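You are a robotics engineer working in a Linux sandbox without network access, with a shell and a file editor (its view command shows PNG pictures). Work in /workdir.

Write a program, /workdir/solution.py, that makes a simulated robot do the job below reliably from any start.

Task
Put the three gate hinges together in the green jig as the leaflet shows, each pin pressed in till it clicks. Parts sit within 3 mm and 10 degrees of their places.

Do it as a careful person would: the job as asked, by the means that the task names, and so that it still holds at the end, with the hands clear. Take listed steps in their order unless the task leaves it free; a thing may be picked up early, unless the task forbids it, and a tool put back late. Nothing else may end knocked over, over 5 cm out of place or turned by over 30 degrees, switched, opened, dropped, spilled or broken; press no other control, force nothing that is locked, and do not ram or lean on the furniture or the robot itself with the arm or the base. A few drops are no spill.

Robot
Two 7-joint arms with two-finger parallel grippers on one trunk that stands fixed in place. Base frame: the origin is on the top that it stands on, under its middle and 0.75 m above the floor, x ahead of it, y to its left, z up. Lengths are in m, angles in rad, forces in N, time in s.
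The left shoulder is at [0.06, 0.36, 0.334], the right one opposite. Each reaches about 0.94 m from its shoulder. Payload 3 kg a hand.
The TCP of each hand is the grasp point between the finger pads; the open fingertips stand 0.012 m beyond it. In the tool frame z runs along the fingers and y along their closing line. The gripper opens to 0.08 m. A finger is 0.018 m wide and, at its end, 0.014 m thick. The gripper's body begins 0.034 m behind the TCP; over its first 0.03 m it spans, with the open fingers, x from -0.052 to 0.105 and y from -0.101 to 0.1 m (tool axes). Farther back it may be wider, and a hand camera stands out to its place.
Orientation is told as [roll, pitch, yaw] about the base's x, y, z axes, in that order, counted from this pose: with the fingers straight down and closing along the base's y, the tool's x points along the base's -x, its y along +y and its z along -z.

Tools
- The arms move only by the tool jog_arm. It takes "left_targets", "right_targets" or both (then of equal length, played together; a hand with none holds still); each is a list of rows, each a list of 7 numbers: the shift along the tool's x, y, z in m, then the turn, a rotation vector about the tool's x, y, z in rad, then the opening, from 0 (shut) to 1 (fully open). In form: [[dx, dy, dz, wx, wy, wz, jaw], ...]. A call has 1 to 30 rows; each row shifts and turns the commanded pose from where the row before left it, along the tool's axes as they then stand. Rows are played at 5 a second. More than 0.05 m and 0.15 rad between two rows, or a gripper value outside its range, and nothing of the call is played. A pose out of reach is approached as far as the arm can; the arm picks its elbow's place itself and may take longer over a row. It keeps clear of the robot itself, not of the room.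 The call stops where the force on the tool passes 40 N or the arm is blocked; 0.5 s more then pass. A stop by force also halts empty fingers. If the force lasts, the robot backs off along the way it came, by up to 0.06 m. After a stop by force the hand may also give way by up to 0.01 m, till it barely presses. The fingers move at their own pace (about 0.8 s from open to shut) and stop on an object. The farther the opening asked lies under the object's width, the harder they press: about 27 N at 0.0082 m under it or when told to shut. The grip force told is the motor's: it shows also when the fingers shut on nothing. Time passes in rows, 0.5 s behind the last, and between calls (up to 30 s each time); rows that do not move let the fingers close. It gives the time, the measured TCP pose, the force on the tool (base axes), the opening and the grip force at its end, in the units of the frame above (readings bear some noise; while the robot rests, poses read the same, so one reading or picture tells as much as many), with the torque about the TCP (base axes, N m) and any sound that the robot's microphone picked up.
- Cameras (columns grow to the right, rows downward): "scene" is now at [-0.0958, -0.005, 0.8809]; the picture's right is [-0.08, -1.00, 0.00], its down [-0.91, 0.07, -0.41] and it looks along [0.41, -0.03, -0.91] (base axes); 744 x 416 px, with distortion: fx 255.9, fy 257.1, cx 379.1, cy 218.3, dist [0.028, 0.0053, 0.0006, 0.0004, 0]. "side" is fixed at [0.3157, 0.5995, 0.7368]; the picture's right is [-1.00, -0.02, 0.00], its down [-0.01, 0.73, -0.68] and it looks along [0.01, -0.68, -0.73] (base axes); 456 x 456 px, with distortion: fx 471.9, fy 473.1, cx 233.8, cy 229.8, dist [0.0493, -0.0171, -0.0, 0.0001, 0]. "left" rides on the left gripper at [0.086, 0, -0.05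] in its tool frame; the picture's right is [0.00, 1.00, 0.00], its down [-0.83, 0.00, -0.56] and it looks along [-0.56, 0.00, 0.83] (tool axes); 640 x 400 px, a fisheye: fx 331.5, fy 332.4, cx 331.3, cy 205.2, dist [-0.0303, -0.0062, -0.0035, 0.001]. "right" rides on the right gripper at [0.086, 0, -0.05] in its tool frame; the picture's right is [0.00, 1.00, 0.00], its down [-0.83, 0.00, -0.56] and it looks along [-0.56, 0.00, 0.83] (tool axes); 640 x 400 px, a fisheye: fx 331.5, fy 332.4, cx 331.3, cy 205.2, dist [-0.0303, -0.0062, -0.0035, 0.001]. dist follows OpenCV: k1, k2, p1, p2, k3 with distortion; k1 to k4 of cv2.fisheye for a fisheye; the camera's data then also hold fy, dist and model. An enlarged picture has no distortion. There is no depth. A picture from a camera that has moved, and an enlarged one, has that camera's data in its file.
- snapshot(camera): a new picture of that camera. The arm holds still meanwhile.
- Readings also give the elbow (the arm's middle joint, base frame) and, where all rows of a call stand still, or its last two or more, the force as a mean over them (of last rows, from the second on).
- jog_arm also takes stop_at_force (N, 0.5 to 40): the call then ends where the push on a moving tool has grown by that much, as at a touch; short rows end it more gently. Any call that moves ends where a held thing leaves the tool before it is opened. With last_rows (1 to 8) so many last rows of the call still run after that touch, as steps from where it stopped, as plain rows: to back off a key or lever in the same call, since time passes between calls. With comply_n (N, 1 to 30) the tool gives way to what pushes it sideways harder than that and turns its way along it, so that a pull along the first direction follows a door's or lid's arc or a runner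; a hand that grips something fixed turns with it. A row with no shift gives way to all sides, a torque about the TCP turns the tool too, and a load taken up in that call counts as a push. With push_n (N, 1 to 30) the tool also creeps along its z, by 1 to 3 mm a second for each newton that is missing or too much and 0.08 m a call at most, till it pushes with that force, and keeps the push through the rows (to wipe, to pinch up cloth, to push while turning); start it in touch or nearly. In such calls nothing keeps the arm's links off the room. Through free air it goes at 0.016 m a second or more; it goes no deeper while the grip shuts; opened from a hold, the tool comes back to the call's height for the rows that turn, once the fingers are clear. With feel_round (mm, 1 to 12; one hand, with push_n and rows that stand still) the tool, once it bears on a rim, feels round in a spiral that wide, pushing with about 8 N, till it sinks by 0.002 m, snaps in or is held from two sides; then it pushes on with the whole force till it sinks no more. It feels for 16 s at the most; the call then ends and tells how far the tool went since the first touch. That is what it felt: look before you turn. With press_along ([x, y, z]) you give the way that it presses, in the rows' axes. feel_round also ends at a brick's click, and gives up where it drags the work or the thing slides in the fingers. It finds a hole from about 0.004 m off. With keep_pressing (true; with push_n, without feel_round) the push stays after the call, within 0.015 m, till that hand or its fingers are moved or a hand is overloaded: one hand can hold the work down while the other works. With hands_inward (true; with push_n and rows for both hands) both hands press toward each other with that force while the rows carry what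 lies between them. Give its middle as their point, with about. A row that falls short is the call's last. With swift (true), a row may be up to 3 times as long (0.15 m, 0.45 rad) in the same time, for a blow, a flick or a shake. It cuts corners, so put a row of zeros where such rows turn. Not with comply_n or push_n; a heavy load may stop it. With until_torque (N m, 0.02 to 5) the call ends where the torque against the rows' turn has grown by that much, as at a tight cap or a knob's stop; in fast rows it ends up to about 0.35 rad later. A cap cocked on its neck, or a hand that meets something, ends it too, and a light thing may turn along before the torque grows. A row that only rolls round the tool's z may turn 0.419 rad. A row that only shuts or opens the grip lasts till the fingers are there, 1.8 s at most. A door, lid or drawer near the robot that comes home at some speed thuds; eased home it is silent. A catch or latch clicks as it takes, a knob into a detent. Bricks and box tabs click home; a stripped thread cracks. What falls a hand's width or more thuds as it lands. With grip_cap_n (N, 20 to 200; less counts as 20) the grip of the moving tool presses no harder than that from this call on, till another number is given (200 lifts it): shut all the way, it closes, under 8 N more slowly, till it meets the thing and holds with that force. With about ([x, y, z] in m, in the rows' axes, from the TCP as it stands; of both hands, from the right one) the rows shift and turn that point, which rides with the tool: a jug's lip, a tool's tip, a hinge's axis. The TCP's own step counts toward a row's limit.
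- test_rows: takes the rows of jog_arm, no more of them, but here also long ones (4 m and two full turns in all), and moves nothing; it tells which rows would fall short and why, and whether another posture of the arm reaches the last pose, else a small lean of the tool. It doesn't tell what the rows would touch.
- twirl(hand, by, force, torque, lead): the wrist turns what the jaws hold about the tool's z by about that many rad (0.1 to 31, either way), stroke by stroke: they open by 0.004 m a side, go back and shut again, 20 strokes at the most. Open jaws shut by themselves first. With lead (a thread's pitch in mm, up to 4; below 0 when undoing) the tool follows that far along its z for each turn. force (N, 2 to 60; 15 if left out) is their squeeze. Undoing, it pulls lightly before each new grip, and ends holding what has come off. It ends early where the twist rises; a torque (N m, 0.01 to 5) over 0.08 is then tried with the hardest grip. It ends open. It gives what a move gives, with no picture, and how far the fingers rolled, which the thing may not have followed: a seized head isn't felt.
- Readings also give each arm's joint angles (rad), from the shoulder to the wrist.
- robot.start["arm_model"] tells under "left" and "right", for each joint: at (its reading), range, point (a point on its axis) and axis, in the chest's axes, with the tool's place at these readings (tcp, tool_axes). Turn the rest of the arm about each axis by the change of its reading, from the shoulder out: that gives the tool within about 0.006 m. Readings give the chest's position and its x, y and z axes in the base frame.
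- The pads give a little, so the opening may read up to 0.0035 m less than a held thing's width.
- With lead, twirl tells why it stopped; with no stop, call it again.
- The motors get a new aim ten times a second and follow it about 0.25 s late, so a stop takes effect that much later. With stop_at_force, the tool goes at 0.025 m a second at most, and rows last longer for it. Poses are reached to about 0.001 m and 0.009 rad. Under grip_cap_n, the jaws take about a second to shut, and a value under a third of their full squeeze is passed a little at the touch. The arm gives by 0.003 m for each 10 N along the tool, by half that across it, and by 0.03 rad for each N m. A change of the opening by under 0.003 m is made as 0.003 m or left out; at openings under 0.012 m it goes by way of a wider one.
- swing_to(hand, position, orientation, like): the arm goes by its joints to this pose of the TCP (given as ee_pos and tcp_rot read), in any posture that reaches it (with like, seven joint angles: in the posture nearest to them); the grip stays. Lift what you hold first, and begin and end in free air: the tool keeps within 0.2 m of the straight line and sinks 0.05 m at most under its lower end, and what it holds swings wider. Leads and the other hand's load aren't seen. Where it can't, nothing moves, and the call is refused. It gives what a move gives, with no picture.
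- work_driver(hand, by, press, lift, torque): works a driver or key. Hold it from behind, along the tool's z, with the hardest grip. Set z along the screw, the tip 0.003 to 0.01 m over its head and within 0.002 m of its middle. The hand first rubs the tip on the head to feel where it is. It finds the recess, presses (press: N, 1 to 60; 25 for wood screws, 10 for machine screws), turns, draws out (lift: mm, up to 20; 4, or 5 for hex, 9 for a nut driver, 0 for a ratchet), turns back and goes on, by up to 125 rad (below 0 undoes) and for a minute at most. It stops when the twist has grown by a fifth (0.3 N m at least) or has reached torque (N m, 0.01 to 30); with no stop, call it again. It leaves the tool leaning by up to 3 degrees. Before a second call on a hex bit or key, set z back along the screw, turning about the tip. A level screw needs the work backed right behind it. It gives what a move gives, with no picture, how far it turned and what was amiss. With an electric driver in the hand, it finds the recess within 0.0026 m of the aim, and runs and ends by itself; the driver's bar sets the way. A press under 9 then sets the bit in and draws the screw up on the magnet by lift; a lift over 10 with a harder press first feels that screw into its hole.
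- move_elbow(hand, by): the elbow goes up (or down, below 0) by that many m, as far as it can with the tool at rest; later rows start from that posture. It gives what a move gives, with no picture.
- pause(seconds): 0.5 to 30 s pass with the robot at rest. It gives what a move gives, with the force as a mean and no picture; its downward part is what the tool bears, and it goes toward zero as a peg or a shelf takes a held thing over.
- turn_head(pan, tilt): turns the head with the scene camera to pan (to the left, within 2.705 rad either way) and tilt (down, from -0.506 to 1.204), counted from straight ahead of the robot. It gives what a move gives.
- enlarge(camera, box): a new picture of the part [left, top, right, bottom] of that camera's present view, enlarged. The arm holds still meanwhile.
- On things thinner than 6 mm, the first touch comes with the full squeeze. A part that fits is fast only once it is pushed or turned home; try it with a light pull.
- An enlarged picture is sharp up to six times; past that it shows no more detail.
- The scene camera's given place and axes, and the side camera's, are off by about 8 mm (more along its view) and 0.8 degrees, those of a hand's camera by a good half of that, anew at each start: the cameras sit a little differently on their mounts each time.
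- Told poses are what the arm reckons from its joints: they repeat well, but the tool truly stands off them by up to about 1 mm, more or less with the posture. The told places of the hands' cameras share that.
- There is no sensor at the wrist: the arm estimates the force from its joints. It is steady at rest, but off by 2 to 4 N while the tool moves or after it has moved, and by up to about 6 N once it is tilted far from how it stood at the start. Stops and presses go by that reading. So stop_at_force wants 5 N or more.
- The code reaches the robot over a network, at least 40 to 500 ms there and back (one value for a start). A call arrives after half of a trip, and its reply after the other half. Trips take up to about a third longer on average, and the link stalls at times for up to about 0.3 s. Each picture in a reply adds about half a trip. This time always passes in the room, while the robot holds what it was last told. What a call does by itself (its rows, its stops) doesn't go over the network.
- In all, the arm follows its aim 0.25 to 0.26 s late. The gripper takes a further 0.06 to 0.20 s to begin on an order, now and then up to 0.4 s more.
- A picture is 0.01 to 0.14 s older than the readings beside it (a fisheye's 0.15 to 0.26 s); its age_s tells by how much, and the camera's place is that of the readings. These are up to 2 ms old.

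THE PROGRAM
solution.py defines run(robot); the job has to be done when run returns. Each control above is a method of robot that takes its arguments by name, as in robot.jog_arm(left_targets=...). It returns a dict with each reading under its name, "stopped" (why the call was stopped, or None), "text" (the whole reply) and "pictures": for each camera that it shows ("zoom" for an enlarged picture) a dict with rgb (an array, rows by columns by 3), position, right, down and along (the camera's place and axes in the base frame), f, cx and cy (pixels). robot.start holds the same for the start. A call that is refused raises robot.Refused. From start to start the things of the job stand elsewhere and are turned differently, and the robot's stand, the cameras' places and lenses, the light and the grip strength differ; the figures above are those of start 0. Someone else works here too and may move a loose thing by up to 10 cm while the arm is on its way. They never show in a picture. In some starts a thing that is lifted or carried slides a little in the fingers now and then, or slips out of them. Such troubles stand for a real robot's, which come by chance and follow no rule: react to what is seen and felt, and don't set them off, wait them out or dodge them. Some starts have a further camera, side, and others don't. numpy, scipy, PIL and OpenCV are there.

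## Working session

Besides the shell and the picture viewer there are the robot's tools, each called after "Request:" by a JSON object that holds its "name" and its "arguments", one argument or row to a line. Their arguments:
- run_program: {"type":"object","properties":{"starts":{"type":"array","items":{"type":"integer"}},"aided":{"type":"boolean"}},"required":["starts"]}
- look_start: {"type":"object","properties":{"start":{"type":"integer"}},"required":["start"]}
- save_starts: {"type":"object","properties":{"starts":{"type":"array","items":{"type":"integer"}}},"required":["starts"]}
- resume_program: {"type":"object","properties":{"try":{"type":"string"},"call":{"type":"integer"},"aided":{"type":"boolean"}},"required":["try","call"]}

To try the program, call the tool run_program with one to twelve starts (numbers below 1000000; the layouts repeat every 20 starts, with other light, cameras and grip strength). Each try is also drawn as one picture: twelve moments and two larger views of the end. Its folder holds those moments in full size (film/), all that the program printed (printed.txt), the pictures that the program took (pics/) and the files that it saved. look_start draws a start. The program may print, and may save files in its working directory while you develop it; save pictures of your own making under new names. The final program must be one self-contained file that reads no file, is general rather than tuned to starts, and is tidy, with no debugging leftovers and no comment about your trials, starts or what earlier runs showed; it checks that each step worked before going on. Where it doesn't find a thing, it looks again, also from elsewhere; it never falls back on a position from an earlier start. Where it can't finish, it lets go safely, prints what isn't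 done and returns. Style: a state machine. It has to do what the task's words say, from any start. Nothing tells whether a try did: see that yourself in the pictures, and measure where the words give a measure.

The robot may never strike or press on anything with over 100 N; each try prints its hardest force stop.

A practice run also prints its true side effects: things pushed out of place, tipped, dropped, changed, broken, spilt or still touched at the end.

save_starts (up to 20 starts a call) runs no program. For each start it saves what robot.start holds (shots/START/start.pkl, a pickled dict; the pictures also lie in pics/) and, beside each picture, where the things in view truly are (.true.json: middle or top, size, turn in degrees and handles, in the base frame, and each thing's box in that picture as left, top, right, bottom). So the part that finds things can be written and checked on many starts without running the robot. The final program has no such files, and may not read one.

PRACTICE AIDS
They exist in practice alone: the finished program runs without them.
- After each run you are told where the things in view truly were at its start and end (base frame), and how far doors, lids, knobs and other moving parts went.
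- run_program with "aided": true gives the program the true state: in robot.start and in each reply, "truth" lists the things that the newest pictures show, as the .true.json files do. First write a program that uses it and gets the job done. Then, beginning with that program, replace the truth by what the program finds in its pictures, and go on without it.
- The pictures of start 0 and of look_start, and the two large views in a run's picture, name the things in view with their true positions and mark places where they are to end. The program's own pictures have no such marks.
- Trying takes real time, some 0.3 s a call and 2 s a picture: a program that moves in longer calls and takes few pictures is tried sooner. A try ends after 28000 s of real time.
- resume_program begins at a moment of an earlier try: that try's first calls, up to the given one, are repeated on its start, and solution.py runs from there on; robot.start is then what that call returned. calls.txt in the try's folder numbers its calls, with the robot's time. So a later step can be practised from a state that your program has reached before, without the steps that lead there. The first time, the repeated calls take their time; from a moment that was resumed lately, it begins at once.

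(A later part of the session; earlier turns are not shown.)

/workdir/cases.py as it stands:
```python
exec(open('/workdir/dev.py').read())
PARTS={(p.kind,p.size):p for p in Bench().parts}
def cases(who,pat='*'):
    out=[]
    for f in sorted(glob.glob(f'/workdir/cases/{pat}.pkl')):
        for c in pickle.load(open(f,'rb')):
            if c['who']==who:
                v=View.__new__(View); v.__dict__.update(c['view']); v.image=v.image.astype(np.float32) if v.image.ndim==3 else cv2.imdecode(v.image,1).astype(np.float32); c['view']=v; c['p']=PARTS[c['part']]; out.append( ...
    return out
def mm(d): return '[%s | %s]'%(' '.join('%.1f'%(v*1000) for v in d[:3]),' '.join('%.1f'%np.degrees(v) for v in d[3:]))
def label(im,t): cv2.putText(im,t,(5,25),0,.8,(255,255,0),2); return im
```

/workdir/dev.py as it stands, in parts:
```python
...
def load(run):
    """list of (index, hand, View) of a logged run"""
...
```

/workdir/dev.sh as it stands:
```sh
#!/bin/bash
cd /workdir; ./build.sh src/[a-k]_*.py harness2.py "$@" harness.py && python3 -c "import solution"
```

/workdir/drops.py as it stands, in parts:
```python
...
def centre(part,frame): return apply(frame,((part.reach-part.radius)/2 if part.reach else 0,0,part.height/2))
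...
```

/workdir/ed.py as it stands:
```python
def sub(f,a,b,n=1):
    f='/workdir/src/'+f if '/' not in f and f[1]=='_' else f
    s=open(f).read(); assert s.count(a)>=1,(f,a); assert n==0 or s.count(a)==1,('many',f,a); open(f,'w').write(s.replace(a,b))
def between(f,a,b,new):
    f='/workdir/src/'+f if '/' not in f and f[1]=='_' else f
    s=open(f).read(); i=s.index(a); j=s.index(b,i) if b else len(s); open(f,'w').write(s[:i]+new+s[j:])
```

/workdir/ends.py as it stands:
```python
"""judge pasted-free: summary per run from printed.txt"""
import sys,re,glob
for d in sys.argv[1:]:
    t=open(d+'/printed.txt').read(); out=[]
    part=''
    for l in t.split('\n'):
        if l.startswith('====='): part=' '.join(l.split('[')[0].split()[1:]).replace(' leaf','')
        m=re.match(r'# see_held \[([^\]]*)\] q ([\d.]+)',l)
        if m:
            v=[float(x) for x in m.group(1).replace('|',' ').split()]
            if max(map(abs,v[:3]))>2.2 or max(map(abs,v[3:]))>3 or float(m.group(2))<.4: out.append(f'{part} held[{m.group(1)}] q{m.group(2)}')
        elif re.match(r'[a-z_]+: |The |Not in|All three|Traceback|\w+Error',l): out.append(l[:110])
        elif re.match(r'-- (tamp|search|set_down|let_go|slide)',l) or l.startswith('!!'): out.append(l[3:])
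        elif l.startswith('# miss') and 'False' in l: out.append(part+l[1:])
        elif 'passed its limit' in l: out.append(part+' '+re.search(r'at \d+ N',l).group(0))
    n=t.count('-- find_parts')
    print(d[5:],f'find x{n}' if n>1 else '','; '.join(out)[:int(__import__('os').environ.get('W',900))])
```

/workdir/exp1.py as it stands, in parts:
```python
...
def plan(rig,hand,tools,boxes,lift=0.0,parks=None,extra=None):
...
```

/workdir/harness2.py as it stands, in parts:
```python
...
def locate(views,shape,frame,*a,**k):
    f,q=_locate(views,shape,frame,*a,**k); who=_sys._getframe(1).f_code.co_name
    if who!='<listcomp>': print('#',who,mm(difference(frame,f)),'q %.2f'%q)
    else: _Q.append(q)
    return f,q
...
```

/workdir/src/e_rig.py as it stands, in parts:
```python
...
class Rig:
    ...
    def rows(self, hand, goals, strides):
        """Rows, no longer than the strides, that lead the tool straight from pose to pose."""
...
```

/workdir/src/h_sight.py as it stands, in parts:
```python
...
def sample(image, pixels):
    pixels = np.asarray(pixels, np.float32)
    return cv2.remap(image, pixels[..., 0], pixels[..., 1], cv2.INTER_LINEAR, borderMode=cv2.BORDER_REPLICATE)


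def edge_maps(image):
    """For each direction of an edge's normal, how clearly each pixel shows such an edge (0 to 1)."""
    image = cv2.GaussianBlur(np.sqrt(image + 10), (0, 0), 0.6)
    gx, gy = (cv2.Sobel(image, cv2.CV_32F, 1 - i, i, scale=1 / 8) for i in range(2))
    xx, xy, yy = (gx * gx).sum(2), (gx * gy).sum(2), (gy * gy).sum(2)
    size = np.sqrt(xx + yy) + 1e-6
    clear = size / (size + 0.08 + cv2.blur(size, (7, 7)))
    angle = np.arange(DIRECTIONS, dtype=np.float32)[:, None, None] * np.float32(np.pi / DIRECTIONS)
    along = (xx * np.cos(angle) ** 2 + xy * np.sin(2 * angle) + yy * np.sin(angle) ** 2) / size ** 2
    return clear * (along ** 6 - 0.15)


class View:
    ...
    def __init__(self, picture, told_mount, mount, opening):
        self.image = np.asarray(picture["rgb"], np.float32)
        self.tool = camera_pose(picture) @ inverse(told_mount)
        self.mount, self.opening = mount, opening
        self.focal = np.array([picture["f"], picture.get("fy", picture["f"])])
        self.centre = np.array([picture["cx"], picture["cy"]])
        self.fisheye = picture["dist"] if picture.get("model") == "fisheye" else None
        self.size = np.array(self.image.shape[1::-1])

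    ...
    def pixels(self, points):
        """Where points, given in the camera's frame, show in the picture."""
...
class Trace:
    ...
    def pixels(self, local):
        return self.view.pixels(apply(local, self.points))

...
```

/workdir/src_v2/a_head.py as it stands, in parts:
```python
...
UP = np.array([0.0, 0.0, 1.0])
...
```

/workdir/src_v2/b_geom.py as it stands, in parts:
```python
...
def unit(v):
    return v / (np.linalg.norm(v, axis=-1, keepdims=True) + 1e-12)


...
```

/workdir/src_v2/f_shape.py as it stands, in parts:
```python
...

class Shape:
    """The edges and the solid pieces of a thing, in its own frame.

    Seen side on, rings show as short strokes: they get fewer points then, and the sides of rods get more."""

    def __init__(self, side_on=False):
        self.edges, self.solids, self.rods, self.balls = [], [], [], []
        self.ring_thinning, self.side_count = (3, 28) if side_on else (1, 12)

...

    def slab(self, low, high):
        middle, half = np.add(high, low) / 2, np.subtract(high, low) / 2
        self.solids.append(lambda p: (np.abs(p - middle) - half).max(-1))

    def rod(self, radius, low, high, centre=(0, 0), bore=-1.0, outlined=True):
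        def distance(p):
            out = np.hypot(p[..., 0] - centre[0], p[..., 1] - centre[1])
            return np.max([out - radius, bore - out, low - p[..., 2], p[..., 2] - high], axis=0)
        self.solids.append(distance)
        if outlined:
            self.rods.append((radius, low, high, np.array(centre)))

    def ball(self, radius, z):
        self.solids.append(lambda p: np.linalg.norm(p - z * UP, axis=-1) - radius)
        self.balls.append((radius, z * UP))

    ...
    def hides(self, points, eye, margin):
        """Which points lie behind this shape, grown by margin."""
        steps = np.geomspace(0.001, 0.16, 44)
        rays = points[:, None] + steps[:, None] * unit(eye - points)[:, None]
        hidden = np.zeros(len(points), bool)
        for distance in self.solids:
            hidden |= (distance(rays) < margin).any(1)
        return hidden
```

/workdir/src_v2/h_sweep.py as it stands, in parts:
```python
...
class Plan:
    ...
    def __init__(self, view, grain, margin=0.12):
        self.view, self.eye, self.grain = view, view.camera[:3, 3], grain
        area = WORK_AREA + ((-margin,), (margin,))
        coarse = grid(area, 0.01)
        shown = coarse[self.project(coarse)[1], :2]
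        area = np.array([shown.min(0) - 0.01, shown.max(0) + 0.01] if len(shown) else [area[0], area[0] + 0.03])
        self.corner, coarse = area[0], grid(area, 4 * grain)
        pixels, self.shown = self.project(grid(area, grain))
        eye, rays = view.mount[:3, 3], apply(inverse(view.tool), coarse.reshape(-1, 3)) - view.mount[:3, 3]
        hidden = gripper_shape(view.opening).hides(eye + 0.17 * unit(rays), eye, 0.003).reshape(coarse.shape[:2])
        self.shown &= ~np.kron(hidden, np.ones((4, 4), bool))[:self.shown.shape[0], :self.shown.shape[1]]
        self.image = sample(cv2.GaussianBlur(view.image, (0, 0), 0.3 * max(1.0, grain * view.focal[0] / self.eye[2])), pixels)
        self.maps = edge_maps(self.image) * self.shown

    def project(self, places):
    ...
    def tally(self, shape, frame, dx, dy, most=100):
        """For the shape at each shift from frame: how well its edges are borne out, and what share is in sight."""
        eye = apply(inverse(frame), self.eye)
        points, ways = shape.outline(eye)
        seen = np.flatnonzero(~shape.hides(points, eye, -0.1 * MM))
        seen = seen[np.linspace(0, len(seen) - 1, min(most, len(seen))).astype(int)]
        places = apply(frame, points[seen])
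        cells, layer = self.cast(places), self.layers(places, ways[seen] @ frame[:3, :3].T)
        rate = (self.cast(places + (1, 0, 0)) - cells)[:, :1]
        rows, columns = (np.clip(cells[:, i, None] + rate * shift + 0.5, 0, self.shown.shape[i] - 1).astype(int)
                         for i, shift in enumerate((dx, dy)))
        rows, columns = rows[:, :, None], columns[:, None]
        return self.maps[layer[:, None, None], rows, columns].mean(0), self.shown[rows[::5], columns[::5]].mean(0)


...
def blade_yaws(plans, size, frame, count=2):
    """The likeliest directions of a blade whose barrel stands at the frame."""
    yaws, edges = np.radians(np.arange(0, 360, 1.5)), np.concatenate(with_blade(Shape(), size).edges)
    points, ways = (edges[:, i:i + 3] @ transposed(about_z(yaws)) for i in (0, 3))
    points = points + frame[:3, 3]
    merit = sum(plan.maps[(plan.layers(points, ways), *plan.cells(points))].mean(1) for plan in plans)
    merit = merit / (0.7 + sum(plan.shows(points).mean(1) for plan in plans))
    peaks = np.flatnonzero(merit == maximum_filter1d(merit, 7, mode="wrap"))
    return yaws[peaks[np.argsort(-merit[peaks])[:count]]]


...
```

Request:
{"name": "run_program", "arguments": {
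  "starts": [66,63,80,81,82,84,85,87,88,90,91,92]
}}

```text
start 66: the program did not end by itself; ended at 99 s after 95 calls; force stops 0; side effects: none; picture: runs/024_start66/film.png
truly, at the start (base frame, m): hinge jig middle [0.205, -0.073, 0.014], turned -20.0 degrees; small lower leaf middle [0.14, 0.11, 0.032], turned -95.0 degrees; small nylon washer middle [0.18, -0.437, 0.023], turned -94.0 degrees; small upper leaf middle [0.284, 0.239, 0.039], turned -95.0 degrees; medium lower leaf middle [0.155, 0.249, 0.036], turned -95.0 degrees; medium nylon washer middle [0.187, -0.318, 0.023], turned -94.0 degrees; medium upper leaf middle [0.275, 0.169, 0.043], turned -95.0 degrees; large lower leaf middle [0.153, 0.179, 0.039], turned -95.0 degrees; large nylon washer middle [0.184, -0.377, 0.023], turned -94.0 degrees; large upper leaf middle [0.266, 0.1, 0.048], turned -95.0 degrees; small hinge pin middle [0.264, -0.382, 0.037], turned -4.0 degrees; medium hinge pin middle [0.26, -0.442, 0.037], turned -4.0 degrees; large hinge pin middle [0.267, -0.322, 0.037], turned -4.0 degrees; hinge leaflet middle [0.473, -0.101, 0.133], turned -91.0 degrees; hinge leaf board middle [0.21, 0.175, 0.006], turned -95.0 degrees; hinge pin board middle [0.224, -0.38, 0.014], turned -94.0 degrees
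truly, at the end (base frame, m): hinge jig middle [0.205, -0.073, 0.014], turned -20.0 degrees; small lower leaf middle [0.14, 0.11, 0.032], turned -95.0 degrees; small nylon washer middle [0.18, -0.437, 0.023], turned -94.0 degrees; small upper leaf middle [0.284, 0.239, 0.039], turned -95.0 degrees; medium lower leaf middle [0.155, 0.249, 0.036], turned -95.0 degrees; medium nylon washer middle [0.187, -0.318, 0.023], turned -94.0 degrees; medium upper leaf middle [0.275, 0.169, 0.043], turned -95.0 degrees; large lower leaf middle [0.153, 0.179, 0.039], turned -95.0 degrees; large nylon washer middle [0.184, -0.377, 0.023], turned -94.0 degrees; large upper leaf middle [0.266, 0.1, 0.048], turned -95.0 degrees; small hinge pin middle [0.264, -0.382, 0.037], turned -4.0 degrees; medium hinge pin middle [0.26, -0.442, 0.037], turned -4.0 degrees; large hinge pin middle [0.267, -0.322, 0.037], turned -4.0 degrees; hinge leaf board middle [0.21, 0.175, 0.006], turned -95.0 degrees; hinge pin board middle [0.224, -0.38, 0.014], turned -94.0 degrees; hinge leaflet middle [0.473, -0.101, 0.133], turned -91.0 degrees
4] w0.0799 
# calibrate [2.9 4.2 1.1 | -0.1 0.0 0.2] q 0.60
# calibrate [0.5 -0.2 0.4 | -0.1 -0.1 0.0] q 0.76
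# mount right [-2.618 0.531 1.630 | 0.244 0.113 -0.101] jig [ 0.2052 -0.0725 -0.    ] 70.20943865956895
  [39] 51s swing_to r  p[0.4776, -0.328, 0.5272] r[0.021, -0.04, -0.03] F[0.2, -2.2, -0.4] w0.0799 dq 0.01 
  [40] 52s swing_to r  p[0.475, -0.3602, 0.5419] r[0.005, -0.042, -0.003] F[1.3, -1.2, -1.0] w0.0799 dq 0.02 
  [41] 54s swing_to l  p[0.3813, 0.0, 0.3515] r[-0.017, 0.002, -0.229] F[-1.7, 0.0, -1.6] w0.0799 dq 0.01 
  [42] 56s swing_to l  p[0.2474, -0.0878, 0.1404] r[-0.002, -0.002, 0.049] F[-0.1, -0.3, -0.7] w0.0799 dq 0.01 
  [44] 57s pause l {'seconds': 0.5} p[0.2477, -0.0875, 0.1402] r[-0.002, 0.0, 0.049] F[-0.2, -0.1, -1.0] w0.0799 
# calibrate [-4.9 -3.5 5.7 | -0.1 -0.1 -0.1] q 0.65
# calibrate [0.1 0.2 0.5 | -0.1 0.0 0.1] q 0.84
  [48] 64s swing_to l  p[0.1628, -0.0575, 0.1398] r[0.004, 0.0, 2.852] F[-1.0, -0.5, -0.8] w0.0799 dq 0.16 
  [50] 65s pause l {'seconds': 0.5} p[0.1628, -0.0575, 0.1399] r[0.004, 0.0, 2.854] F[-0.8, -0.6, -0.9] w0.0799 
# calibrate [5.9 1.3 5.7 | 0.0 0.1 0.0] q 0.58
# calibrate [-0.3 -0.1 0.4 | 0.2 -0.1 -0.1] q 0.78
  [54] 70s swing_to l  p[0.205, -0.0727, 0.1401] r[0.0, 0.0, -1.7] F[-1.5, 1.1, -1.1] w0.0799 dq 0.06 
  [56] 71s pause l {'seconds': 0.5} p[0.205, -0.0727, 0.14] r[0.0, 0.0, -1.702] F[-1.1, 1.0, -1.2] w0.0799 
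# calibrate [-2.8 5.4 5.9 | 0.0 0.3 -0.0] q 0.58
# calibrate [0.3 -0.3 0.5 | -0.0 0.1 -0.1] q 0.79
# mount left [1.802 0.842 8.084 | 0.082 0.369 -0.027] jig [ 0.2052 -0.0728 -0.    ] 70.36994765501964
-- find_parts
  [60] 78s swing_to r  p[0.2863, -0.2314, 0.2786] r[0.0, 0.426, 0.3] F[1.2, -0.7, -0.5] w0.0799 dq 0.01 
  [62] 80s pause r {'seconds': 0.5} p[0.2867, -0.2314, 0.2789] r[0.002, 0.426, 0.299] F[1.1, -0.7, -0.5] w0.0799 
  [69] 84s swing_to r  p[0.3672, -0.4167, 0.2786] r[0.005, 0.433, -0.298] F[0.5, -1.6, -2.1] w0.0799 dq 0.01 
  [71] 86s pause r {'seconds': 0.5} p[0.3673, -0.4166, 0.2785] r[0.004, 0.431, -0.297] F[0.7, -1.5, -1.8] w0.0799 
  [78] 90s swing_to l  p[0.3623, 0.1003, 0.2859] r[-0.002, 0.428, -0.3] F[-0.6, -1.3, -0.9] w0.0799 dq 0.05 
  [80] 92s pause l {'seconds': 0.5} p[0.3622, 0.0999, 0.2858] r[-0.002, 0.428, -0.304] F[-0.6, -1.3, -0.8] w0.0799 
  [87] 96s swing_to l  p[0.2821, 0.2604, 0.2862] r[-0.005, 0.433, -0.302] F[-0.6, -0.9, -1.0] w0.0799 dq 0.01 
  [89] 97s pause l {'seconds': 0.5} p[0.2822, 0.2602, 0.2862] r[0.0, 0.426, -0.3] F[0.0, -0.8, -0.5] w0.0799

start 63: the program ran to its end; ended at 746 s after 406 calls; force stops 0; side effects: none; picture: runs/024_start63/film.png
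truly, at the start (base frame, m): hinge jig middle [0.268, -0.075, 0.014], turned -5.0 degrees; small lower leaf middle [0.231, 0.106, 0.032], turned -95.0 degrees; small nylon washer middle [0.21, -0.411, 0.023], turned -85.0 degrees; small upper leaf middle [0.375, 0.235, 0.039], turned -95.0 degrees; medium lower leaf middle [0.246, 0.246, 0.036], turned -95.0 degrees; medium nylon washer middle [0.2, -0.291, 0.023], turned -85.0 degrees; medium upper leaf middle [0.366, 0.165, 0.043], turned -95.0 degrees; large lower leaf middle [0.244, 0.176, 0.039], turned -95.0 degrees; large nylon washer middle [0.205, -0.351, 0.023], turned -85.0 degrees; large upper leaf middle [0.356, 0.096, 0.048], turned -95.0 degrees; small hinge pin middle [0.285, -0.345, 0.037], turned 5.0 degrees; medium hinge pin middle [0.29, -0.405, 0.037], turned 5.0 degrees; large hinge pin middle [0.28, -0.285, 0.037], turned 5.0 degrees; hinge leaflet middle [0.541, -0.084, 0.133], turned -92.0 degrees; hinge pin board middle [0.245, -0.348, 0.014], turned -85.0 degrees; hinge leaf board middle [0.3, 0.171, 0.006], turned -95.0 degrees
truly, at the end (base frame, m): hinge jig middle [0.268, -0.075, 0.014], turned -5.0 degrees; small lower leaf middle [0.185, -0.062, 0.033], turned -5.0 degrees; small nylon washer middle [0.183, -0.083, 0.057], turned -82.0 degrees; small upper leaf middle [0.181, -0.105, 0.086], turned -5.0 degrees; medium lower leaf middle [0.269, -0.065, 0.037], turned -4.0 degrees; medium nylon washer middle [0.268, -0.09, 0.064], turned -101.0 degrees; medium upper leaf middle [0.265, -0.115, 0.098], turned -5.0 degrees; large lower leaf middle [0.354, -0.07, 0.04], turned -5.0 degrees; large nylon washer middle [0.352, -0.098, 0.071], turned -121.0 degrees; large upper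 leaf middle [0.35, -0.126, 0.109], turned -5.0 degrees; small hinge pin middle [0.183, -0.083, 0.058], turned 10.0 degrees; medium hinge pin middle [0.268, -0.09, 0.065], turned 9.0 degrees; large hinge pin middle [0.352, -0.098, 0.072], turned 30.0 degrees

start 80: the simulator could not run this start; take another

start 81: the program ran to its end; ended at 954 s after 507 calls; force stops 0; side effects: none; picture: runs/024_start81/film.png
truly, at the start (base frame, m): hinge jig middle [0.255, -0.033, 0.014], turned 86.0 degrees; small lower leaf middle [0.239, 0.196, 0.032], turned -96.0 degrees; small nylon washer middle [0.292, -0.36, 0.023], turned -81.0 degrees; small upper leaf middle [0.385, 0.323, 0.039], turned -96.0 degrees; medium lower leaf middle [0.256, 0.335, 0.036], turned -96.0 degrees; medium nylon washer middle [0.275, -0.241, 0.023], turned -81.0 degrees; medium upper leaf middle [0.375, 0.253, 0.043], turned -96.0 degrees; large lower leaf middle [0.253, 0.265, 0.039], turned -96.0 degrees; large nylon washer middle [0.284, -0.301, 0.023], turned -81.0 degrees; large upper leaf middle [0.365, 0.184, 0.048], turned -96.0 degrees; small hinge pin middle [0.363, -0.289, 0.037], turned 9.0 degrees; medium hinge pin middle [0.372, -0.348, 0.037], turned 9.0 degrees; large hinge pin middle [0.354, -0.229, 0.037], turned 9.0 degrees; hinge leaflet middle [0.552, 0.033, 0.133], turned -88.0 degrees; hinge leaf board middle [0.31, 0.26, 0.006], turned -96.0 degrees; hinge pin board middle [0.323, -0.295, 0.014], turned -81.0 degrees
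truly, at the end (base frame, m): hinge jig middle [0.255, -0.033, 0.014], turned 86.0 degrees; small lower leaf middle [0.244, -0.117, 0.033], turned 86.0 degrees; small nylon washer middle [0.264, -0.119, 0.057], turned -66.0 degrees; small upper leaf middle [0.286, -0.12, 0.086], turned 87.0 degrees; medium lower leaf middle [0.245, -0.033, 0.037], turned 86.0 degrees; medium nylon washer middle [0.27, -0.034, 0.064], turned -66.0 degrees; medium upper leaf middle [0.295, -0.036, 0.098], turned 86.0 degrees; large lower leaf middle [0.247, 0.053, 0.04], turned 86.0 degrees; large nylon washer middle [0.275, 0.051, 0.071], turned -65.0 degrees; large upper leaf middle [0.303, 0.049, 0.109], turned 86.0 degrees; small hinge pin middle [0.265, -0.119, 0.058], turned 5.0 degrees; medium hinge pin middle [0.27, -0.034, 0.065], turned 5.0 degrees; large hinge pin middle [0.275, 0.051, 0.072], turned 25.0 degrees

start 82: the simulator could not run this start; take another

start 84: the simulator could not run this start; take another

start 85: the simulator could not run this start; take another

start 87: the program ran to its end; ended at 628 s after 375 calls; force stops 0; side effects: none; picture: runs/024_start87/film.png
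truly, at the start (base frame, m): hinge jig middle [0.317, -0.014, 0.014], turned 80.0 degrees; small lower leaf middle [0.229, 0.222, 0.032], turned -102.0 degrees; small nylon washer middle [0.226, -0.374, 0.023], turned -87.0 degrees; small upper leaf middle [0.388, 0.331, 0.039], turned -102.0 degrees; medium lower leaf middle [0.261, 0.358, 0.036], turned -102.0 degrees; medium nylon washer middle [0.22, -0.254, 0.023], turned -87.0 degrees; medium upper leaf middle [0.37, 0.263, 0.043], turned -102.0 degrees; large lower leaf middle [0.25, 0.289, 0.039], turned -102.0 degrees; large nylon washer middle [0.223, -0.314, 0.023], turned -87.0 degrees; large upper leaf middle [0.352, 0.196, 0.048], turned -102.0 degrees; small hinge pin middle [0.303, -0.31, 0.037], turned 3.0 degrees; medium hinge pin middle [0.306, -0.37, 0.037], turned 3.0 degrees; large hinge pin middle [0.3, -0.25, 0.037], turned 3.0 degrees; hinge leaflet middle [0.566, -0.107, 0.133], turned -85.0 degrees; hinge leaf board middle [0.306, 0.277, 0.006], turned -102.0 degrees
truly, at the end (base frame, m): hinge jig middle [0.317, -0.015, 0.014], turned 80.0 degrees; small lower leaf middle [0.297, -0.098, 0.033], turned 80.0 degrees; small nylon washer middle [0.317, -0.102, 0.057], turned -76.0 degrees; small upper leaf middle [0.339, -0.105, 0.086], turned 80.0 degrees; medium lower leaf middle [0.307, -0.013, 0.037], turned 80.0 degrees; medium nylon washer middle [0.331, -0.017, 0.064], turned -57.0 degrees; medium upper leaf middle [0.356, -0.022, 0.098], turned 80.0 degrees; large lower leaf middle [0.318, 0.072, 0.04], turned 81.0 degrees; large nylon washer middle [0.347, 0.067, 0.071], turned -157.0 degrees; large upper leaf middle [0.375, 0.062, 0.109], turned 81.0 degrees; small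 hinge pin middle [0.317, -0.101, 0.058], turned 13.0 degrees; medium hinge pin middle [0.331, -0.018, 0.065], turned 33.0 degrees; large hinge pin middle [0.346, 0.067, 0.072], turned 33.0 degrees

start 88: the program did not end by itself; ended at 109 s after 95 calls; force stops 0; side effects: none; picture: runs/024_start88/film.png
truly, at the start (base frame, m): hinge jig middle [0.374, -0.187, 0.014], turned -86.0 degrees; small lower leaf middle [0.234, 0.063, 0.032], turned -98.0 degrees; small nylon washer middle [0.287, -0.521, 0.023], turned -84.0 degrees; small upper leaf middle [0.384, 0.184, 0.039], turned -98.0 degrees; medium lower leaf middle [0.256, 0.201, 0.036], turned -98.0 degrees; medium nylon washer middle [0.275, -0.402, 0.023], turned -84.0 degrees; medium upper leaf middle [0.372, 0.115, 0.043], turned -98.0 degrees; large lower leaf middle [0.25, 0.131, 0.039], turned -98.0 degrees; large nylon washer middle [0.281, -0.462, 0.023], turned -84.0 degrees; large upper leaf middle [0.359, 0.046, 0.048], turned -98.0 degrees; small hinge pin middle [0.36, -0.454, 0.037], turned 6.0 degrees; medium hinge pin middle [0.366, -0.513, 0.037], turned 6.0 degrees; large hinge pin middle [0.354, -0.394, 0.037], turned 6.0 degrees; hinge leaflet middle [0.58, -0.14, 0.133], turned -91.0 degrees; hinge pin board middle [0.321, -0.458, 0.014], turned -84.0 degrees; hinge leaf board middle [0.307, 0.124, 0.006], turned -98.0 degrees
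truly, at the end (base frame, m): hinge jig middle [0.374, -0.187, 0.014], turned -86.0 degrees; small lower leaf middle [0.234, 0.063, 0.032], turned -98.0 degrees; small nylon washer middle [0.287, -0.521, 0.023], turned -84.0 degrees; small upper leaf middle [0.384, 0.184, 0.039], turned -98.0 degrees; medium lower leaf middle [0.256, 0.201, 0.036], turned -98.0 degrees; medium nylon washer middle [0.275, -0.402, 0.023], turned -84.0 degrees; medium upper leaf middle [0.372, 0.115, 0.043], turned -98.0 degrees; large lower leaf middle [0.25, 0.131, 0.039], turned -98.0 degrees; large nylon washer middle [0.281, -0.462, 0.023], turned -84.0 degrees; large upper leaf middle [0.359, 0.046, 0.048], turned -98.0 degrees; small hinge pin middle [0.36, -0.454, 0.037], turned 6.0 degrees; medium hinge pin middle [0.366, -0.513, 0.037], turned 6.0 degrees; large hinge pin middle [0.354, -0.394, 0.037], turned 6.0 degrees; hinge pin board middle [0.321, -0.458, 0.014], turned -84.0 degrees; hinge leaf board middle [0.307, 0.124, 0.006], turned -98.0 degrees; hinge leaflet middle [0.58, -0.14, 0.133], turned -91.0 degrees
4 -0.2 0.5 | -0.1 -0.1 0.1] q 0.80
# mount right [-0.481 0.154 -6.327 | 0.116 -0.010 -0.122] jig [ 0.3742 -0.1868 -0.    ] 4.083088835892382
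  [38] 53s swing_to r  p[0.4748, -0.3605, 0.5423] r[0.002, -0.044, 0.004] F[1.0, 1.4, 0.9] w0.08 dq 0.01 
  [39] 56s swing_to l  p[0.3395, -0.0588, 0.5257] r[-0.038, 0.015, -0.56] F[-1.5, 0.1, -2.3] w0.08 dq 0.01 
  [40] 58s swing_to l  p[0.3777, -0.2313, 0.1403] r[0.003, 0.0, 0.049] F[-1.8, 0.0, 0.5] w0.08 dq 0.01 
  [42] 59s pause l {'seconds': 0.5} p[0.3778, -0.2311, 0.1403] r[0.003, -0.002, 0.049] F[-1.9, 0.0, 0.4] w0.08 
# calibrate [-1.6 -2.4 -2.4 | -0.1 0.1 -0.2] q 0.60
# calibrate [0.3 0.4 0.3 | 0.0 0.0 0.1] q 0.78
  [46] 68s swing_to l  p[0.3707, -0.1418, 0.1404] r[0.002, 0.0, 2.85] F[0.4, -1.3, 0.1] w0.08 dq 0.00 
  [48] 69s pause l {'seconds': 0.5} p[0.3708, -0.1418, 0.1405] r[0.002, 0.0, 2.85] F[0.3, -1.4, 0.0] w0.08 
# calibrate [2.6 0.9 -2.1 | -0.1 -0.1 -0.2] q 0.63
# calibrate [-0.4 -0.3 0.2 | -0.1 -0.1 0.1] q 0.80
  [52] 74s swing_to l  p[0.3739, -0.1865, 0.1399] r[-0.002, 0.002, -2.052] F[1.2, 0.0, -0.7] w0.08 dq 0.03 
  [54] 75s pause l {'seconds': 0.5} p[0.3739, -0.1864, 0.1401] r[-0.002, 0.001, -2.054] F[1.1, -0.1, -0.7] w0.08 
# calibrate [-0.7 2.2 -2.5 | 0.1 0.1 -0.2] q 0.61
# calibrate [0.2 -0.4 0.5 | -0.0 -0.0 0.0] q 0.82
# mount left [1.538 2.161 -0.800 | -0.106 0.009 -0.021] jig [ 0.3744 -0.1872  0.    ] 3.983281538035602
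-- find_parts
  [58] 83s swing_to l  p[0.4856, 0.1074, 0.477] r[-0.024, -0.033, -1.066] F[-1.5, -1.6, -1.0] w0.08 dq 0.00 
  [59] 85s swing_to l  p[0.4754, 0.3603, 0.5418] r[0.0, -0.042, 0.005] F[0.9, -0.4, -0.5] w0.08 dq 0.01 
  [60] 87s swing_to r  p[0.2868, -0.2329, 0.271] r[-0.004, 0.426, 0.299] F[2.5, 1.7, 1.3] w0.08 dq 0.02 
  [62] 88s pause r {'seconds': 0.5} p[0.2871, -0.2331, 0.2713] r[-0.002, 0.426, 0.297] F[2.2, 2.0, 1.3] w0.08 
  [69] 93s swing_to r  p[0.3673, -0.4185, 0.2715] r[0.004, 0.429, -0.302] F[1.2, 1.0, -0.4] w0.08 dq 0.01 
  [71] 95s pause r {'seconds': 0.5} p[0.3673, -0.4185, 0.2715] r[0.002, 0.429, -0.3] F[1.2, 1.0, -0.2] w0.08 
  [78] 99s swing_to l  p[0.3609, 0.1023, 0.2764] r[0.005, 0.427, -0.3] F[0.3, -1.5, 0.2] w0.08 dq 0.02 
  [80] 101s pause l {'seconds': 0.5} p[0.3611, 0.1027, 0.2775] r[0.0, 0.427, -0.302] F[0.6, -2.3, 0.0] w0.08 
  [87] 106s swing_to l  p[0.2837, 0.279, 0.2774] r[0.0, 0.429, 0.003] F[-0.6, -1.9, -0.4] w0.08 dq 0.01 
  [89] 107s pause l {'seconds': 0.5} p[0.2839, 0.2788, 0.2774] r[0.0, 0.429, 0.001] F[-0.6, -2.0, -0.4] w0.08

start 90: the simulator could not run this start; take another

start 91: the simulator could not run this start; take another

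start 92: the simulator could not run this start; take another
```

```bash
cd /workdir; free -m; nproc; df -h /workdir /tmp | cat; du -sh runs; ls runs | tail -14; ls -la runs/024_start66 runs/024_start80 2>/dev/null | head -30; tail -3 runs/024_start66/calls.txt; cat /sys/fs/cgroup/memory.max /sys/fs/cgroup/memory.events 2>/dev/null; ps aux --sort=-rss | head -5; python3 ends.py runs/024_start{63,81,87}; grep -h "real time" runs/02[34]*/printed.txt
```

```text
               total        used        free      shared  buff/cache   available
Mem:            3984         289        3782          13          73        3695
Swap:              0           0           0
2
Filesystem      Size  Used Avail Use% Mounted on
/dev/vda        252G  8.3G   73G  11% /
/dev/vda        252G  8.3G   73G  11% /
6.0G	runs
023_start78
023_start79
024_start63
024_start66
024_start80
024_start81
024_start82
024_start84
024_start85
024_start87
024_start88
024_start90
024_start91
024_start92
runs/024_start66:
total 1488
drwxr-xr-x  4 agent agent    4096 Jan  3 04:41 .
drwxr-xr-x 69 agent agent    4096 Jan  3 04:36 ..
-rw-r--r--  1 agent agent    1719 Jan  1  1970 calls.txt
drwxr-xr-x  2 agent agent    4096 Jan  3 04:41 film
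-rw-r--r--  1 agent agent 1399731 Jan  1  1970 film.png
drwxr-xr-x  2 agent agent    4096 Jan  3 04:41 pics
-rw-r--r--  1 agent agent    5027 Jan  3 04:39 printed.txt
-rw-r--r--  1 agent agent   93757 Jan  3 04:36 solution.py

runs/024_start80:
total 116
drwxr-xr-x  4 agent agent  4096 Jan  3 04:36 .
drwxr-xr-x 69 agent agent  4096 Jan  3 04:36 ..
drwxr-xr-x  2 agent agent  4096 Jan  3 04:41 .link
drwxr-xr-x  2 agent agent  4096 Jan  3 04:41 pics
-rw-r--r--  1 agent agent  4892 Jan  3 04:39 printed.txt
-rw-r--r--  1 agent agent 93757 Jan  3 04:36 solution.py
93 98.2 s enlarge
94 98.5 s enlarge
95 98.7 s enlarge
USER       PID %CPU %MEM    VSZ   RSS TTY      STAT START   TIME COMMAND
root         1  0.3  0.3  66624 14244 ?        S<Ll Jan02   3:36 /process_api --firecracker-init --addr 0.0.0.0:2024 --max-ws-buffer-size 32768 --block-local-connections --log-vsock-port 5002 --control-vsock-port 5001 --listen-vsock-port 2024 --tcp-readiness-only --auth-required
agent    17782  0.0  0.1   7112  4208 ?        R    05:33   0:00 ps aux --sort=-rss
agent    17767  0.0  0.0   6260  3492 ?        S    05:33   0:00 bash /dev/fd/3
024_start63  small lower held[-0.7 1.0 3.7 | 0.3 0.3 -0.3] q0.68; small lower held[-0.4 0.9 1.0 | 0.1 0.3 0.4] q0.32; small lower held[-0.8 1.0 1.4 | 0.0 0.4 0.5] q0.27; small lower held[-1.0 1.1 0.7 | 0.5 0.8 0.4] q0.24; small lower held[-0.7 -0.9 0.1 | 0.3 -0.8 0.3] q0.00; small lower held[-0.0 -0.4 3.7 | 0.4 -0.2 0.1] q0.61; small lower held[-0.1 -0.5 1.0 | -0.0 -0.1 0.2] q0.34; small lower held[-0.1 -1.0 1.2 | -0.9 -0.1 0.5] q0.29; small lower held[-0.3 -0.2 -0.2 | -0.2 0.4 0.1] q0.24; small lower held[-0.1 0.0 0.1 | -0.1 0.2 -0.1] q0.00; medium lower held[-0.1 0.6 4.1 | 0.0 0.2 0.3] q0.65; medium lower held[-1.0 0.8 0.7 | 0.4 0.5 1.8] q0.26; medium lower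 held[-1.5 0.9 1.6 | 0.3 0.4 2.7] q0.21; medium lower held[-0.3 0.6 1.3 | 0.0 -0.0 0.9] q0.19; medium lower held[-0.2 -0.5 -0.2 | 0.0 -0.2 -0.4] q0.00; medium lower held[-0.1 -0.4 3.7 | 0.1 -0.1 0.0] q0.58; medium lower held[0.2 0.3 0.5 | 0.6 -0.
024_start81  small lower held[-0.5 -0.7 3.9 | -0.1 0.1 0.1] q0.63; small lower held[-3.8 -0.9 3.4 | -0.0 1.6 -2.2] q0.29; small lower held[-0.4 -0.1 0.9 | 0.1 -0.5 -0.7] q0.25; small lower held[-0.7 -0.8 1.5 | -0.0 -0.2 -0.1] q0.23; small lower held[-0.2 0.7 -0.3 | -0.1 -0.3 -0.5] q0.00; small lower held[0.1 -0.0 3.9 | -0.1 -0.0 -0.0] q0.70; small lower held[1.3 0.0 2.9 | -0.8 1.1 -1.5] q0.34; small lower held[0.6 0.1 0.2 | 0.4 -0.7 -0.3] q0.27; small lower held[1.4 0.1 0.3 | 0.1 -0.9 -0.9] q0.21; small lower held[0.1 -0.0 -0.0 | 0.1 0.1 -0.0] q0.00; medium lower held[-0.3 -0.6 3.4 | -0.2 0.1 0.0] q0.60; medium lower held[-2.0 -0.7 1.1 | -0.1 1.4 0.1] q0.28; medium lower held[0.1 -0.6 -0.0 | -0.2 0.0 0.1] q0.26; medium lower held[0.1 -0.6 0.2 | -0.1 -0.0 0.0] q0.25; medium lower held[-0.1 0.7 0.5 | -0.2 -0.1 -0.1] q0.00; medium lower held[0.3 0.0 3.7 | 0.0 0.2 0.0] q0.60; medium lower held[0.6 0.1 0.
024_start87  small lower held[-0.1 -0.6 3.5 | -0.2 0.1 0.1] q0.67; small lower held[-0.1 -0.7 2.8 | -0.6 -0.8 0.0] q0.37; small lower held[-0.6 -0.6 2.2 | -0.3 0.1 0.1] q0.33; small lower held[-0.2 -0.7 0.3 | -0.3 0.1 0.1] q0.31; small lower held[0.1 0.7 0.5 | -0.2 -0.1 -0.1] q0.00; small lower held[0.0 -0.1 3.9 | -0.2 0.2 -0.2] q0.65; small lower held[-0.1 -0.1 1.2 | -0.3 0.5 -0.1] q0.33; small lower held[1.0 -0.2 1.9 | -0.0 -0.6 0.0] q0.31; small lower held[0.5 -0.2 0.3 | -0.1 -0.5 0.0] q0.31; small lower held[0.1 -0.1 -0.1 | 0.2 -0.4 0.1] q0.00; medium lower held[0.2 0.8 3.7 | -0.1 0.0 -0.3] q0.58; medium lower held[-0.5 1.0 2.4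 | 0.2 0.4 0.1] q0.30; medium lower held[0.0 -0.1 0.1 | 0.0 0.0 0.6] q0.26; medium lower held[-0.1 0.1 0.0 | 0.1 0.3 0.5] q0.23; medium lower held[0.1 -0.9 0.3 | -0.0 -0.0 0.2] q0.00; medium lower held[-0.2 0.0 4.0 | -0.1 0.2 0.1] q0.56; medium lower held[0.2 -0.1 1.9 | 0.0
real time 934 s
real time 1437 s
real time 768 s
real time 807 s
real time 869 s
real time 828 s
real time 834 s
real time 823 s
real time 1545 s
real time 1789 s
real time 1449 s
```

```bash
cd /workdir && dmesg 2>/dev/null | grep -iE "oom|killed" | tail -3; for s in 80 82 84 85 90 91 92; do tail -1 runs/024_start$s/printed.txt | cut -c1-60; done; cat > mem.py <<'E'
import sys,pickle,cv2,numpy as np,glob,resource,time
run=sys.argv[1]
G={}; exec(compile(''.join(open(f).read() for f in sorted(glob.glob('src/[a-k]_*.py'))),'sol','exec'),G)
L=pickle.load(open(f'runs/{run}/log.pkl','rb'))[:int(sys.argv[2])]
rss=lambda: resource.getrusage(resource.RUSAGE_SELF).ru_maxrss/1024
print('after load',rss())
class Fake:
    class Refused(Exception): pass
    start=L[0][2]; n=0; top=0; t=time.process_time()
    def __getattr__(s,name):
        def g(**k):
            s.n+=1; dt=time.process_time()-s.t; s.t+=dt
            if rss()>s.top+15 or dt>3: s.top=rss(); print(s.n,name,'%.0f MB %.1f s'%(s.top,dt))
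            if s.n>=len(L) or L[s.n][0]!=name: raise SystemExit(f'diverged at {s.n} {name} {time.process_time():.0f} s')
            r=dict(L[s.n][2])
            if 'refused' in r: raise s.Refused(r['refused'])
            r['pictures']={c:{**p,'rgb':cv2.imdecode(p['rgb'],1)} for c,p in r['pictures'].items()}
            if s.n==62: print([p['rgb'].shape for p in r['pictures'].values()])
            return r
        return g
G['run'](Fake())
E
python3 mem.py 024_start87 130; ls -la runs/024_start87/log.pkl
```

```text
  [88] 92s pause l {'seconds': 0.5} p[0.2813, 0.2787, 0.2848
  [88] 133s pause l {'seconds': 0.5} p[0.2822, 0.281, 0.2777
  [89] 99s pause l {'seconds': 0.5} p[0.2872, 0.2774, 0.2692
  [86] 101s pause l {'seconds': 0.5} p[0.2841, 0.2789, 0.282
  [95] 104s pause l {'seconds': 0.5} p[0.2854, 0.2807, 0.275
  [87] 99s pause l {'seconds': 0.5} p[0.296, 0.2861, 0.272] 
  [88] 114s pause l {'seconds': 0.5} p[0.2868, 0.2764, 0.276
after load 147.48828125
1 jog_arm 147 MB 0.0 s
19 swing_to 290 MB 10.9 s
59 swing_to 293 MB 4.1 s
[(640, 640, 3)]
77 swing_to 333 MB 1.0 s
86 swing_to 401 MB 1.0 s
95 jog_arm 454 MB 44.9 s
118 jog_arm 454 MB 3.3 s
-rw-r--r-- 1 agent agent 56973059 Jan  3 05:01 runs/024_start87/log.pkldiverged at 130 swing_to 81 s
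```

```bash
cd /workdir && python3 - <<'E'
from ed import *
sub('h_sight.py','''    return cv2.remap(image, pixels[..., 0], pixels[..., 1], cv2.INTER_LINEAR, borderMode=cv2.BORDER_REPLICATE)
''','''    values = cv2.remap(image, pixels[..., 0], pixels[..., 1], cv2.INTER_LINEAR, borderMode=cv2.BORDER_REPLICATE)
    return values.astype(np.float32)
''')
sub('h_sight.py','''    image = cv2.GaussianBlur(np.sqrt(image + 10), (0, 0), 0.6)''','''    image = cv2.GaussianBlur(np.sqrt(image.astype(np.float32) + 10), (0, 0), 0.6)''')
sub('h_sight.py','''    return clear * (along ** 6 - 0.15)''','''    along *= along
    return clear * (along * along * along - 0.15)''')
sub('h_sight.py','''np.asarray(picture["rgb"], np.float32)''','''np.ascontiguousarray(picture["rgb"], np.uint8)''')
sub('h_sweep.py','''        self.image = sample(cv2.GaussianBlur(view.image, (0, 0), 0.3 * max(1.0, grain * view.focal[0] / self.eye[2])), pixels)
        self.maps = edge_maps(self.image) * self.shown
''','''        image = sample(cv2.GaussianBlur(view.image, (0, 0), 0.3 * max(1.0, grain * view.focal[0] / self.eye[2])), pixels)
        self.image, self.percent = image.astype(np.uint8), np.rint(100 * edge_maps(image) * self.shown).astype(np.int8)
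''')
sub('h_sweep.py','''        rows, columns = rows[:, :, None], columns[:, None]
        return self.maps[layer[:, None, None], rows, columns].mean(0), self.shown[rows[::5], columns[::5]].mean(0)
''','''        total = np.zeros((len(dx), len(dy)), np.int16)
        for index, down, across in zip(layer, rows, columns):
            total += self.percent[index].take(down, 0).take(across, 1)
        return total / (100 * len(seen)), self.shown[rows[::5, :, None], columns[::5, None]].mean(0)
''')
sub('h_sweep.py','''plan.maps[(plan.layers''','''plan.percent[(plan.layers''')
sub('harness2.py','''    if who!='<listcomp>': print''','''    if who not in('see_held','see_in_jig'): print''')
E
python3 mem.py 024_start87 130; python3 - <<'E'
import cProfile,pstats,sys
sys.argv=['mem.py','024_start87','130']
p=cProfile.Profile()
import io,contextlib
with contextlib.redirect_stdout(io.StringIO()):
    try: p.runctx(open('mem.py').read(),g:={},g)
    except SystemExit: pass
s=io.StringIO(); pstats.Stats(p,stream=s).sort_stats('cumtime').print_stats('sol',28); print('\n'.join(l[:110] for l in s.getvalue().split('\n')[6:]))
E
```

```text
after load 147.875
1 jog_arm 148 MB 0.0 s
19 swing_to 270 MB 8.5 s
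[(640, 640, 3)]
95 jog_arm 270 MB 21.5 s
118 jog_arm 270 MB 3.1 s
   ncalls  tottime  percall  cumtime  percall filename:lineno(function)
        1    0.000    0.000   53.822   53.822 sol:1817(run)
        1    0.000    0.000   53.805   53.805 sol:1438(run)
        1    0.000    0.000   29.264   29.264 sol:1480(find_parts)
        1    0.000    0.000   29.263   29.263 sol:1352(find_parts)
       12    0.005    0.000   25.266    2.106 sol:1223(sightings)
       14    0.234    0.017   21.034    1.502 sol:1025(sweep)
     5276    6.794    0.001   17.877    0.003 sol:1008(tally)
       51    0.013    0.000   14.157    0.278 sol:923(locate)
     7736    1.587    0.000   13.826    0.002 sol:485(hides)
     9272    2.380    0.000    9.891    0.001 sol:454(<lambda>)
     1164    0.094    0.000    8.214    0.007 sol:818(__init__)
        1    0.000    0.000    7.770    7.770 sol:1468(survey)
        1    0.000    0.000    7.770    7.770 sol:1281(survey)
        1    0.000    0.000    7.552    7.552 sol:1473(calibrate)
      772    0.570    0.001    6.738    0.009 sol:861(settle)
      306    0.006    0.000    6.312    0.021 sol:936(traces_at)
        1    0.003    0.003    5.887    5.887 sol:1301(find_jig)
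        2    0.001    0.000    5.883    2.942 sol:1323(calibrate)
       36    0.058    0.002    5.448    0.151 sol:968(__init__)
      240    0.003    0.000    4.952    0.021 sol:1230(<genexpr>)
      144    0.018    0.000    4.938    0.034 sol:1057(confirm)
      821    0.119    0.000    4.402    0.005 sol:263(slack)
     3175    0.692    0.000    4.247    0.001 sol:839(offsets)
        2    0.000    0.000    4.224    2.112 sol:1578(approach)
        4    0.001    0.000    3.992    0.998 sol:1273(scan)
       51    0.119    0.002    3.842    0.075 sol:888(likely_shifts)
       38    0.001    0.000    3.515    0.093 sol:1137(stances)
       38    0.017    0.000    3.504    0.092 sol:1096(stances)


diverged at 130 swing_to 50 s
```

```bash
cd /workdir && python3 - <<'E'
from ed import *
between('f_shape.py','    def slab','        if outlined','''    def slab(self, low, high):
        def inside(points, margin):
            return np.all([(axis > a - margin) & (axis < b + margin) for axis, a, b in zip(points, low, high)], axis=0)
        self.solids.append(inside)

    def rod(self, radius, low, high, centre=(0, 0), bore=-1.0, outlined=True):
        def inside(points, margin):
            x, y, z = points
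            out = np.sqrt((x - centre[0]) ** 2 + (y - centre[1]) ** 2)
            return (out < radius + margin) & (out > bore - margin) & (z > low - margin) & (z < high + margin)
        self.solids.append(inside)
''')
sub('f_shape.py','''        self.solids.append(lambda p: np.linalg.norm(p - z * UP, axis=-1) - radius)
''','''        def inside(points, margin):
            return points[0] ** 2 + points[1] ** 2 + (points[2] - z) ** 2 < (radius + margin) ** 2
        self.solids.append(inside)
''')
between('f_shape.py','        steps = np.geomspace',None,'''        rays = np.ascontiguousarray(points.T[..., None] + unit(eye - points).T[..., None] * RAY_STEPS)
        return np.any([inside(rays, margin) for inside in self.solids], axis=(0, 2))
''')
sub('f_shape.py','''class Shape:''','''RAY_STEPS = np.geomspace(0.001, 0.16, 44)


class Shape:''')
E
python3 mem.py 024_start87 375; sed -i 's/v.image.astype(np.float32) if v.image.ndim==3 else cv2.imdecode(v.image,1).astype(np.float32)/v.image/' cases.py
```

```text
after load 148.04296875
1 jog_arm 150 MB 0.0 sTraceback (most recent call last):
  File "/workdir/mem.py", line 21, in <module>
    G['run'](Fake())
    ~~~~~~~~^^^^^^^^
  File "sol", line 1821, in run
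  File "sol", line 1445, in run
  File "sol", line 1473, in survey
  File "sol", line 1292, in survey
  File "sol", line 1299, in find_leaflet
  File "sol", line 1036, in sweep
  File "sol", line 1015, in tally
  File "sol", line 495, in hides
    return _wrapreduction_any_all(a, np.logical_or, 'any', axis, out,
                                  keepdims=keepdims, where=where)
    return ufunc.reduce(obj, axis, bool, out, **passkwargs)
           ~~~~~~~~~~~~^^^^^^^^^^^^^^^^^^^^^^^^^^^^^^^^^^^^
numpy.exceptions.AxisError: axis 2 is out of bounds for array of dimension 1
```

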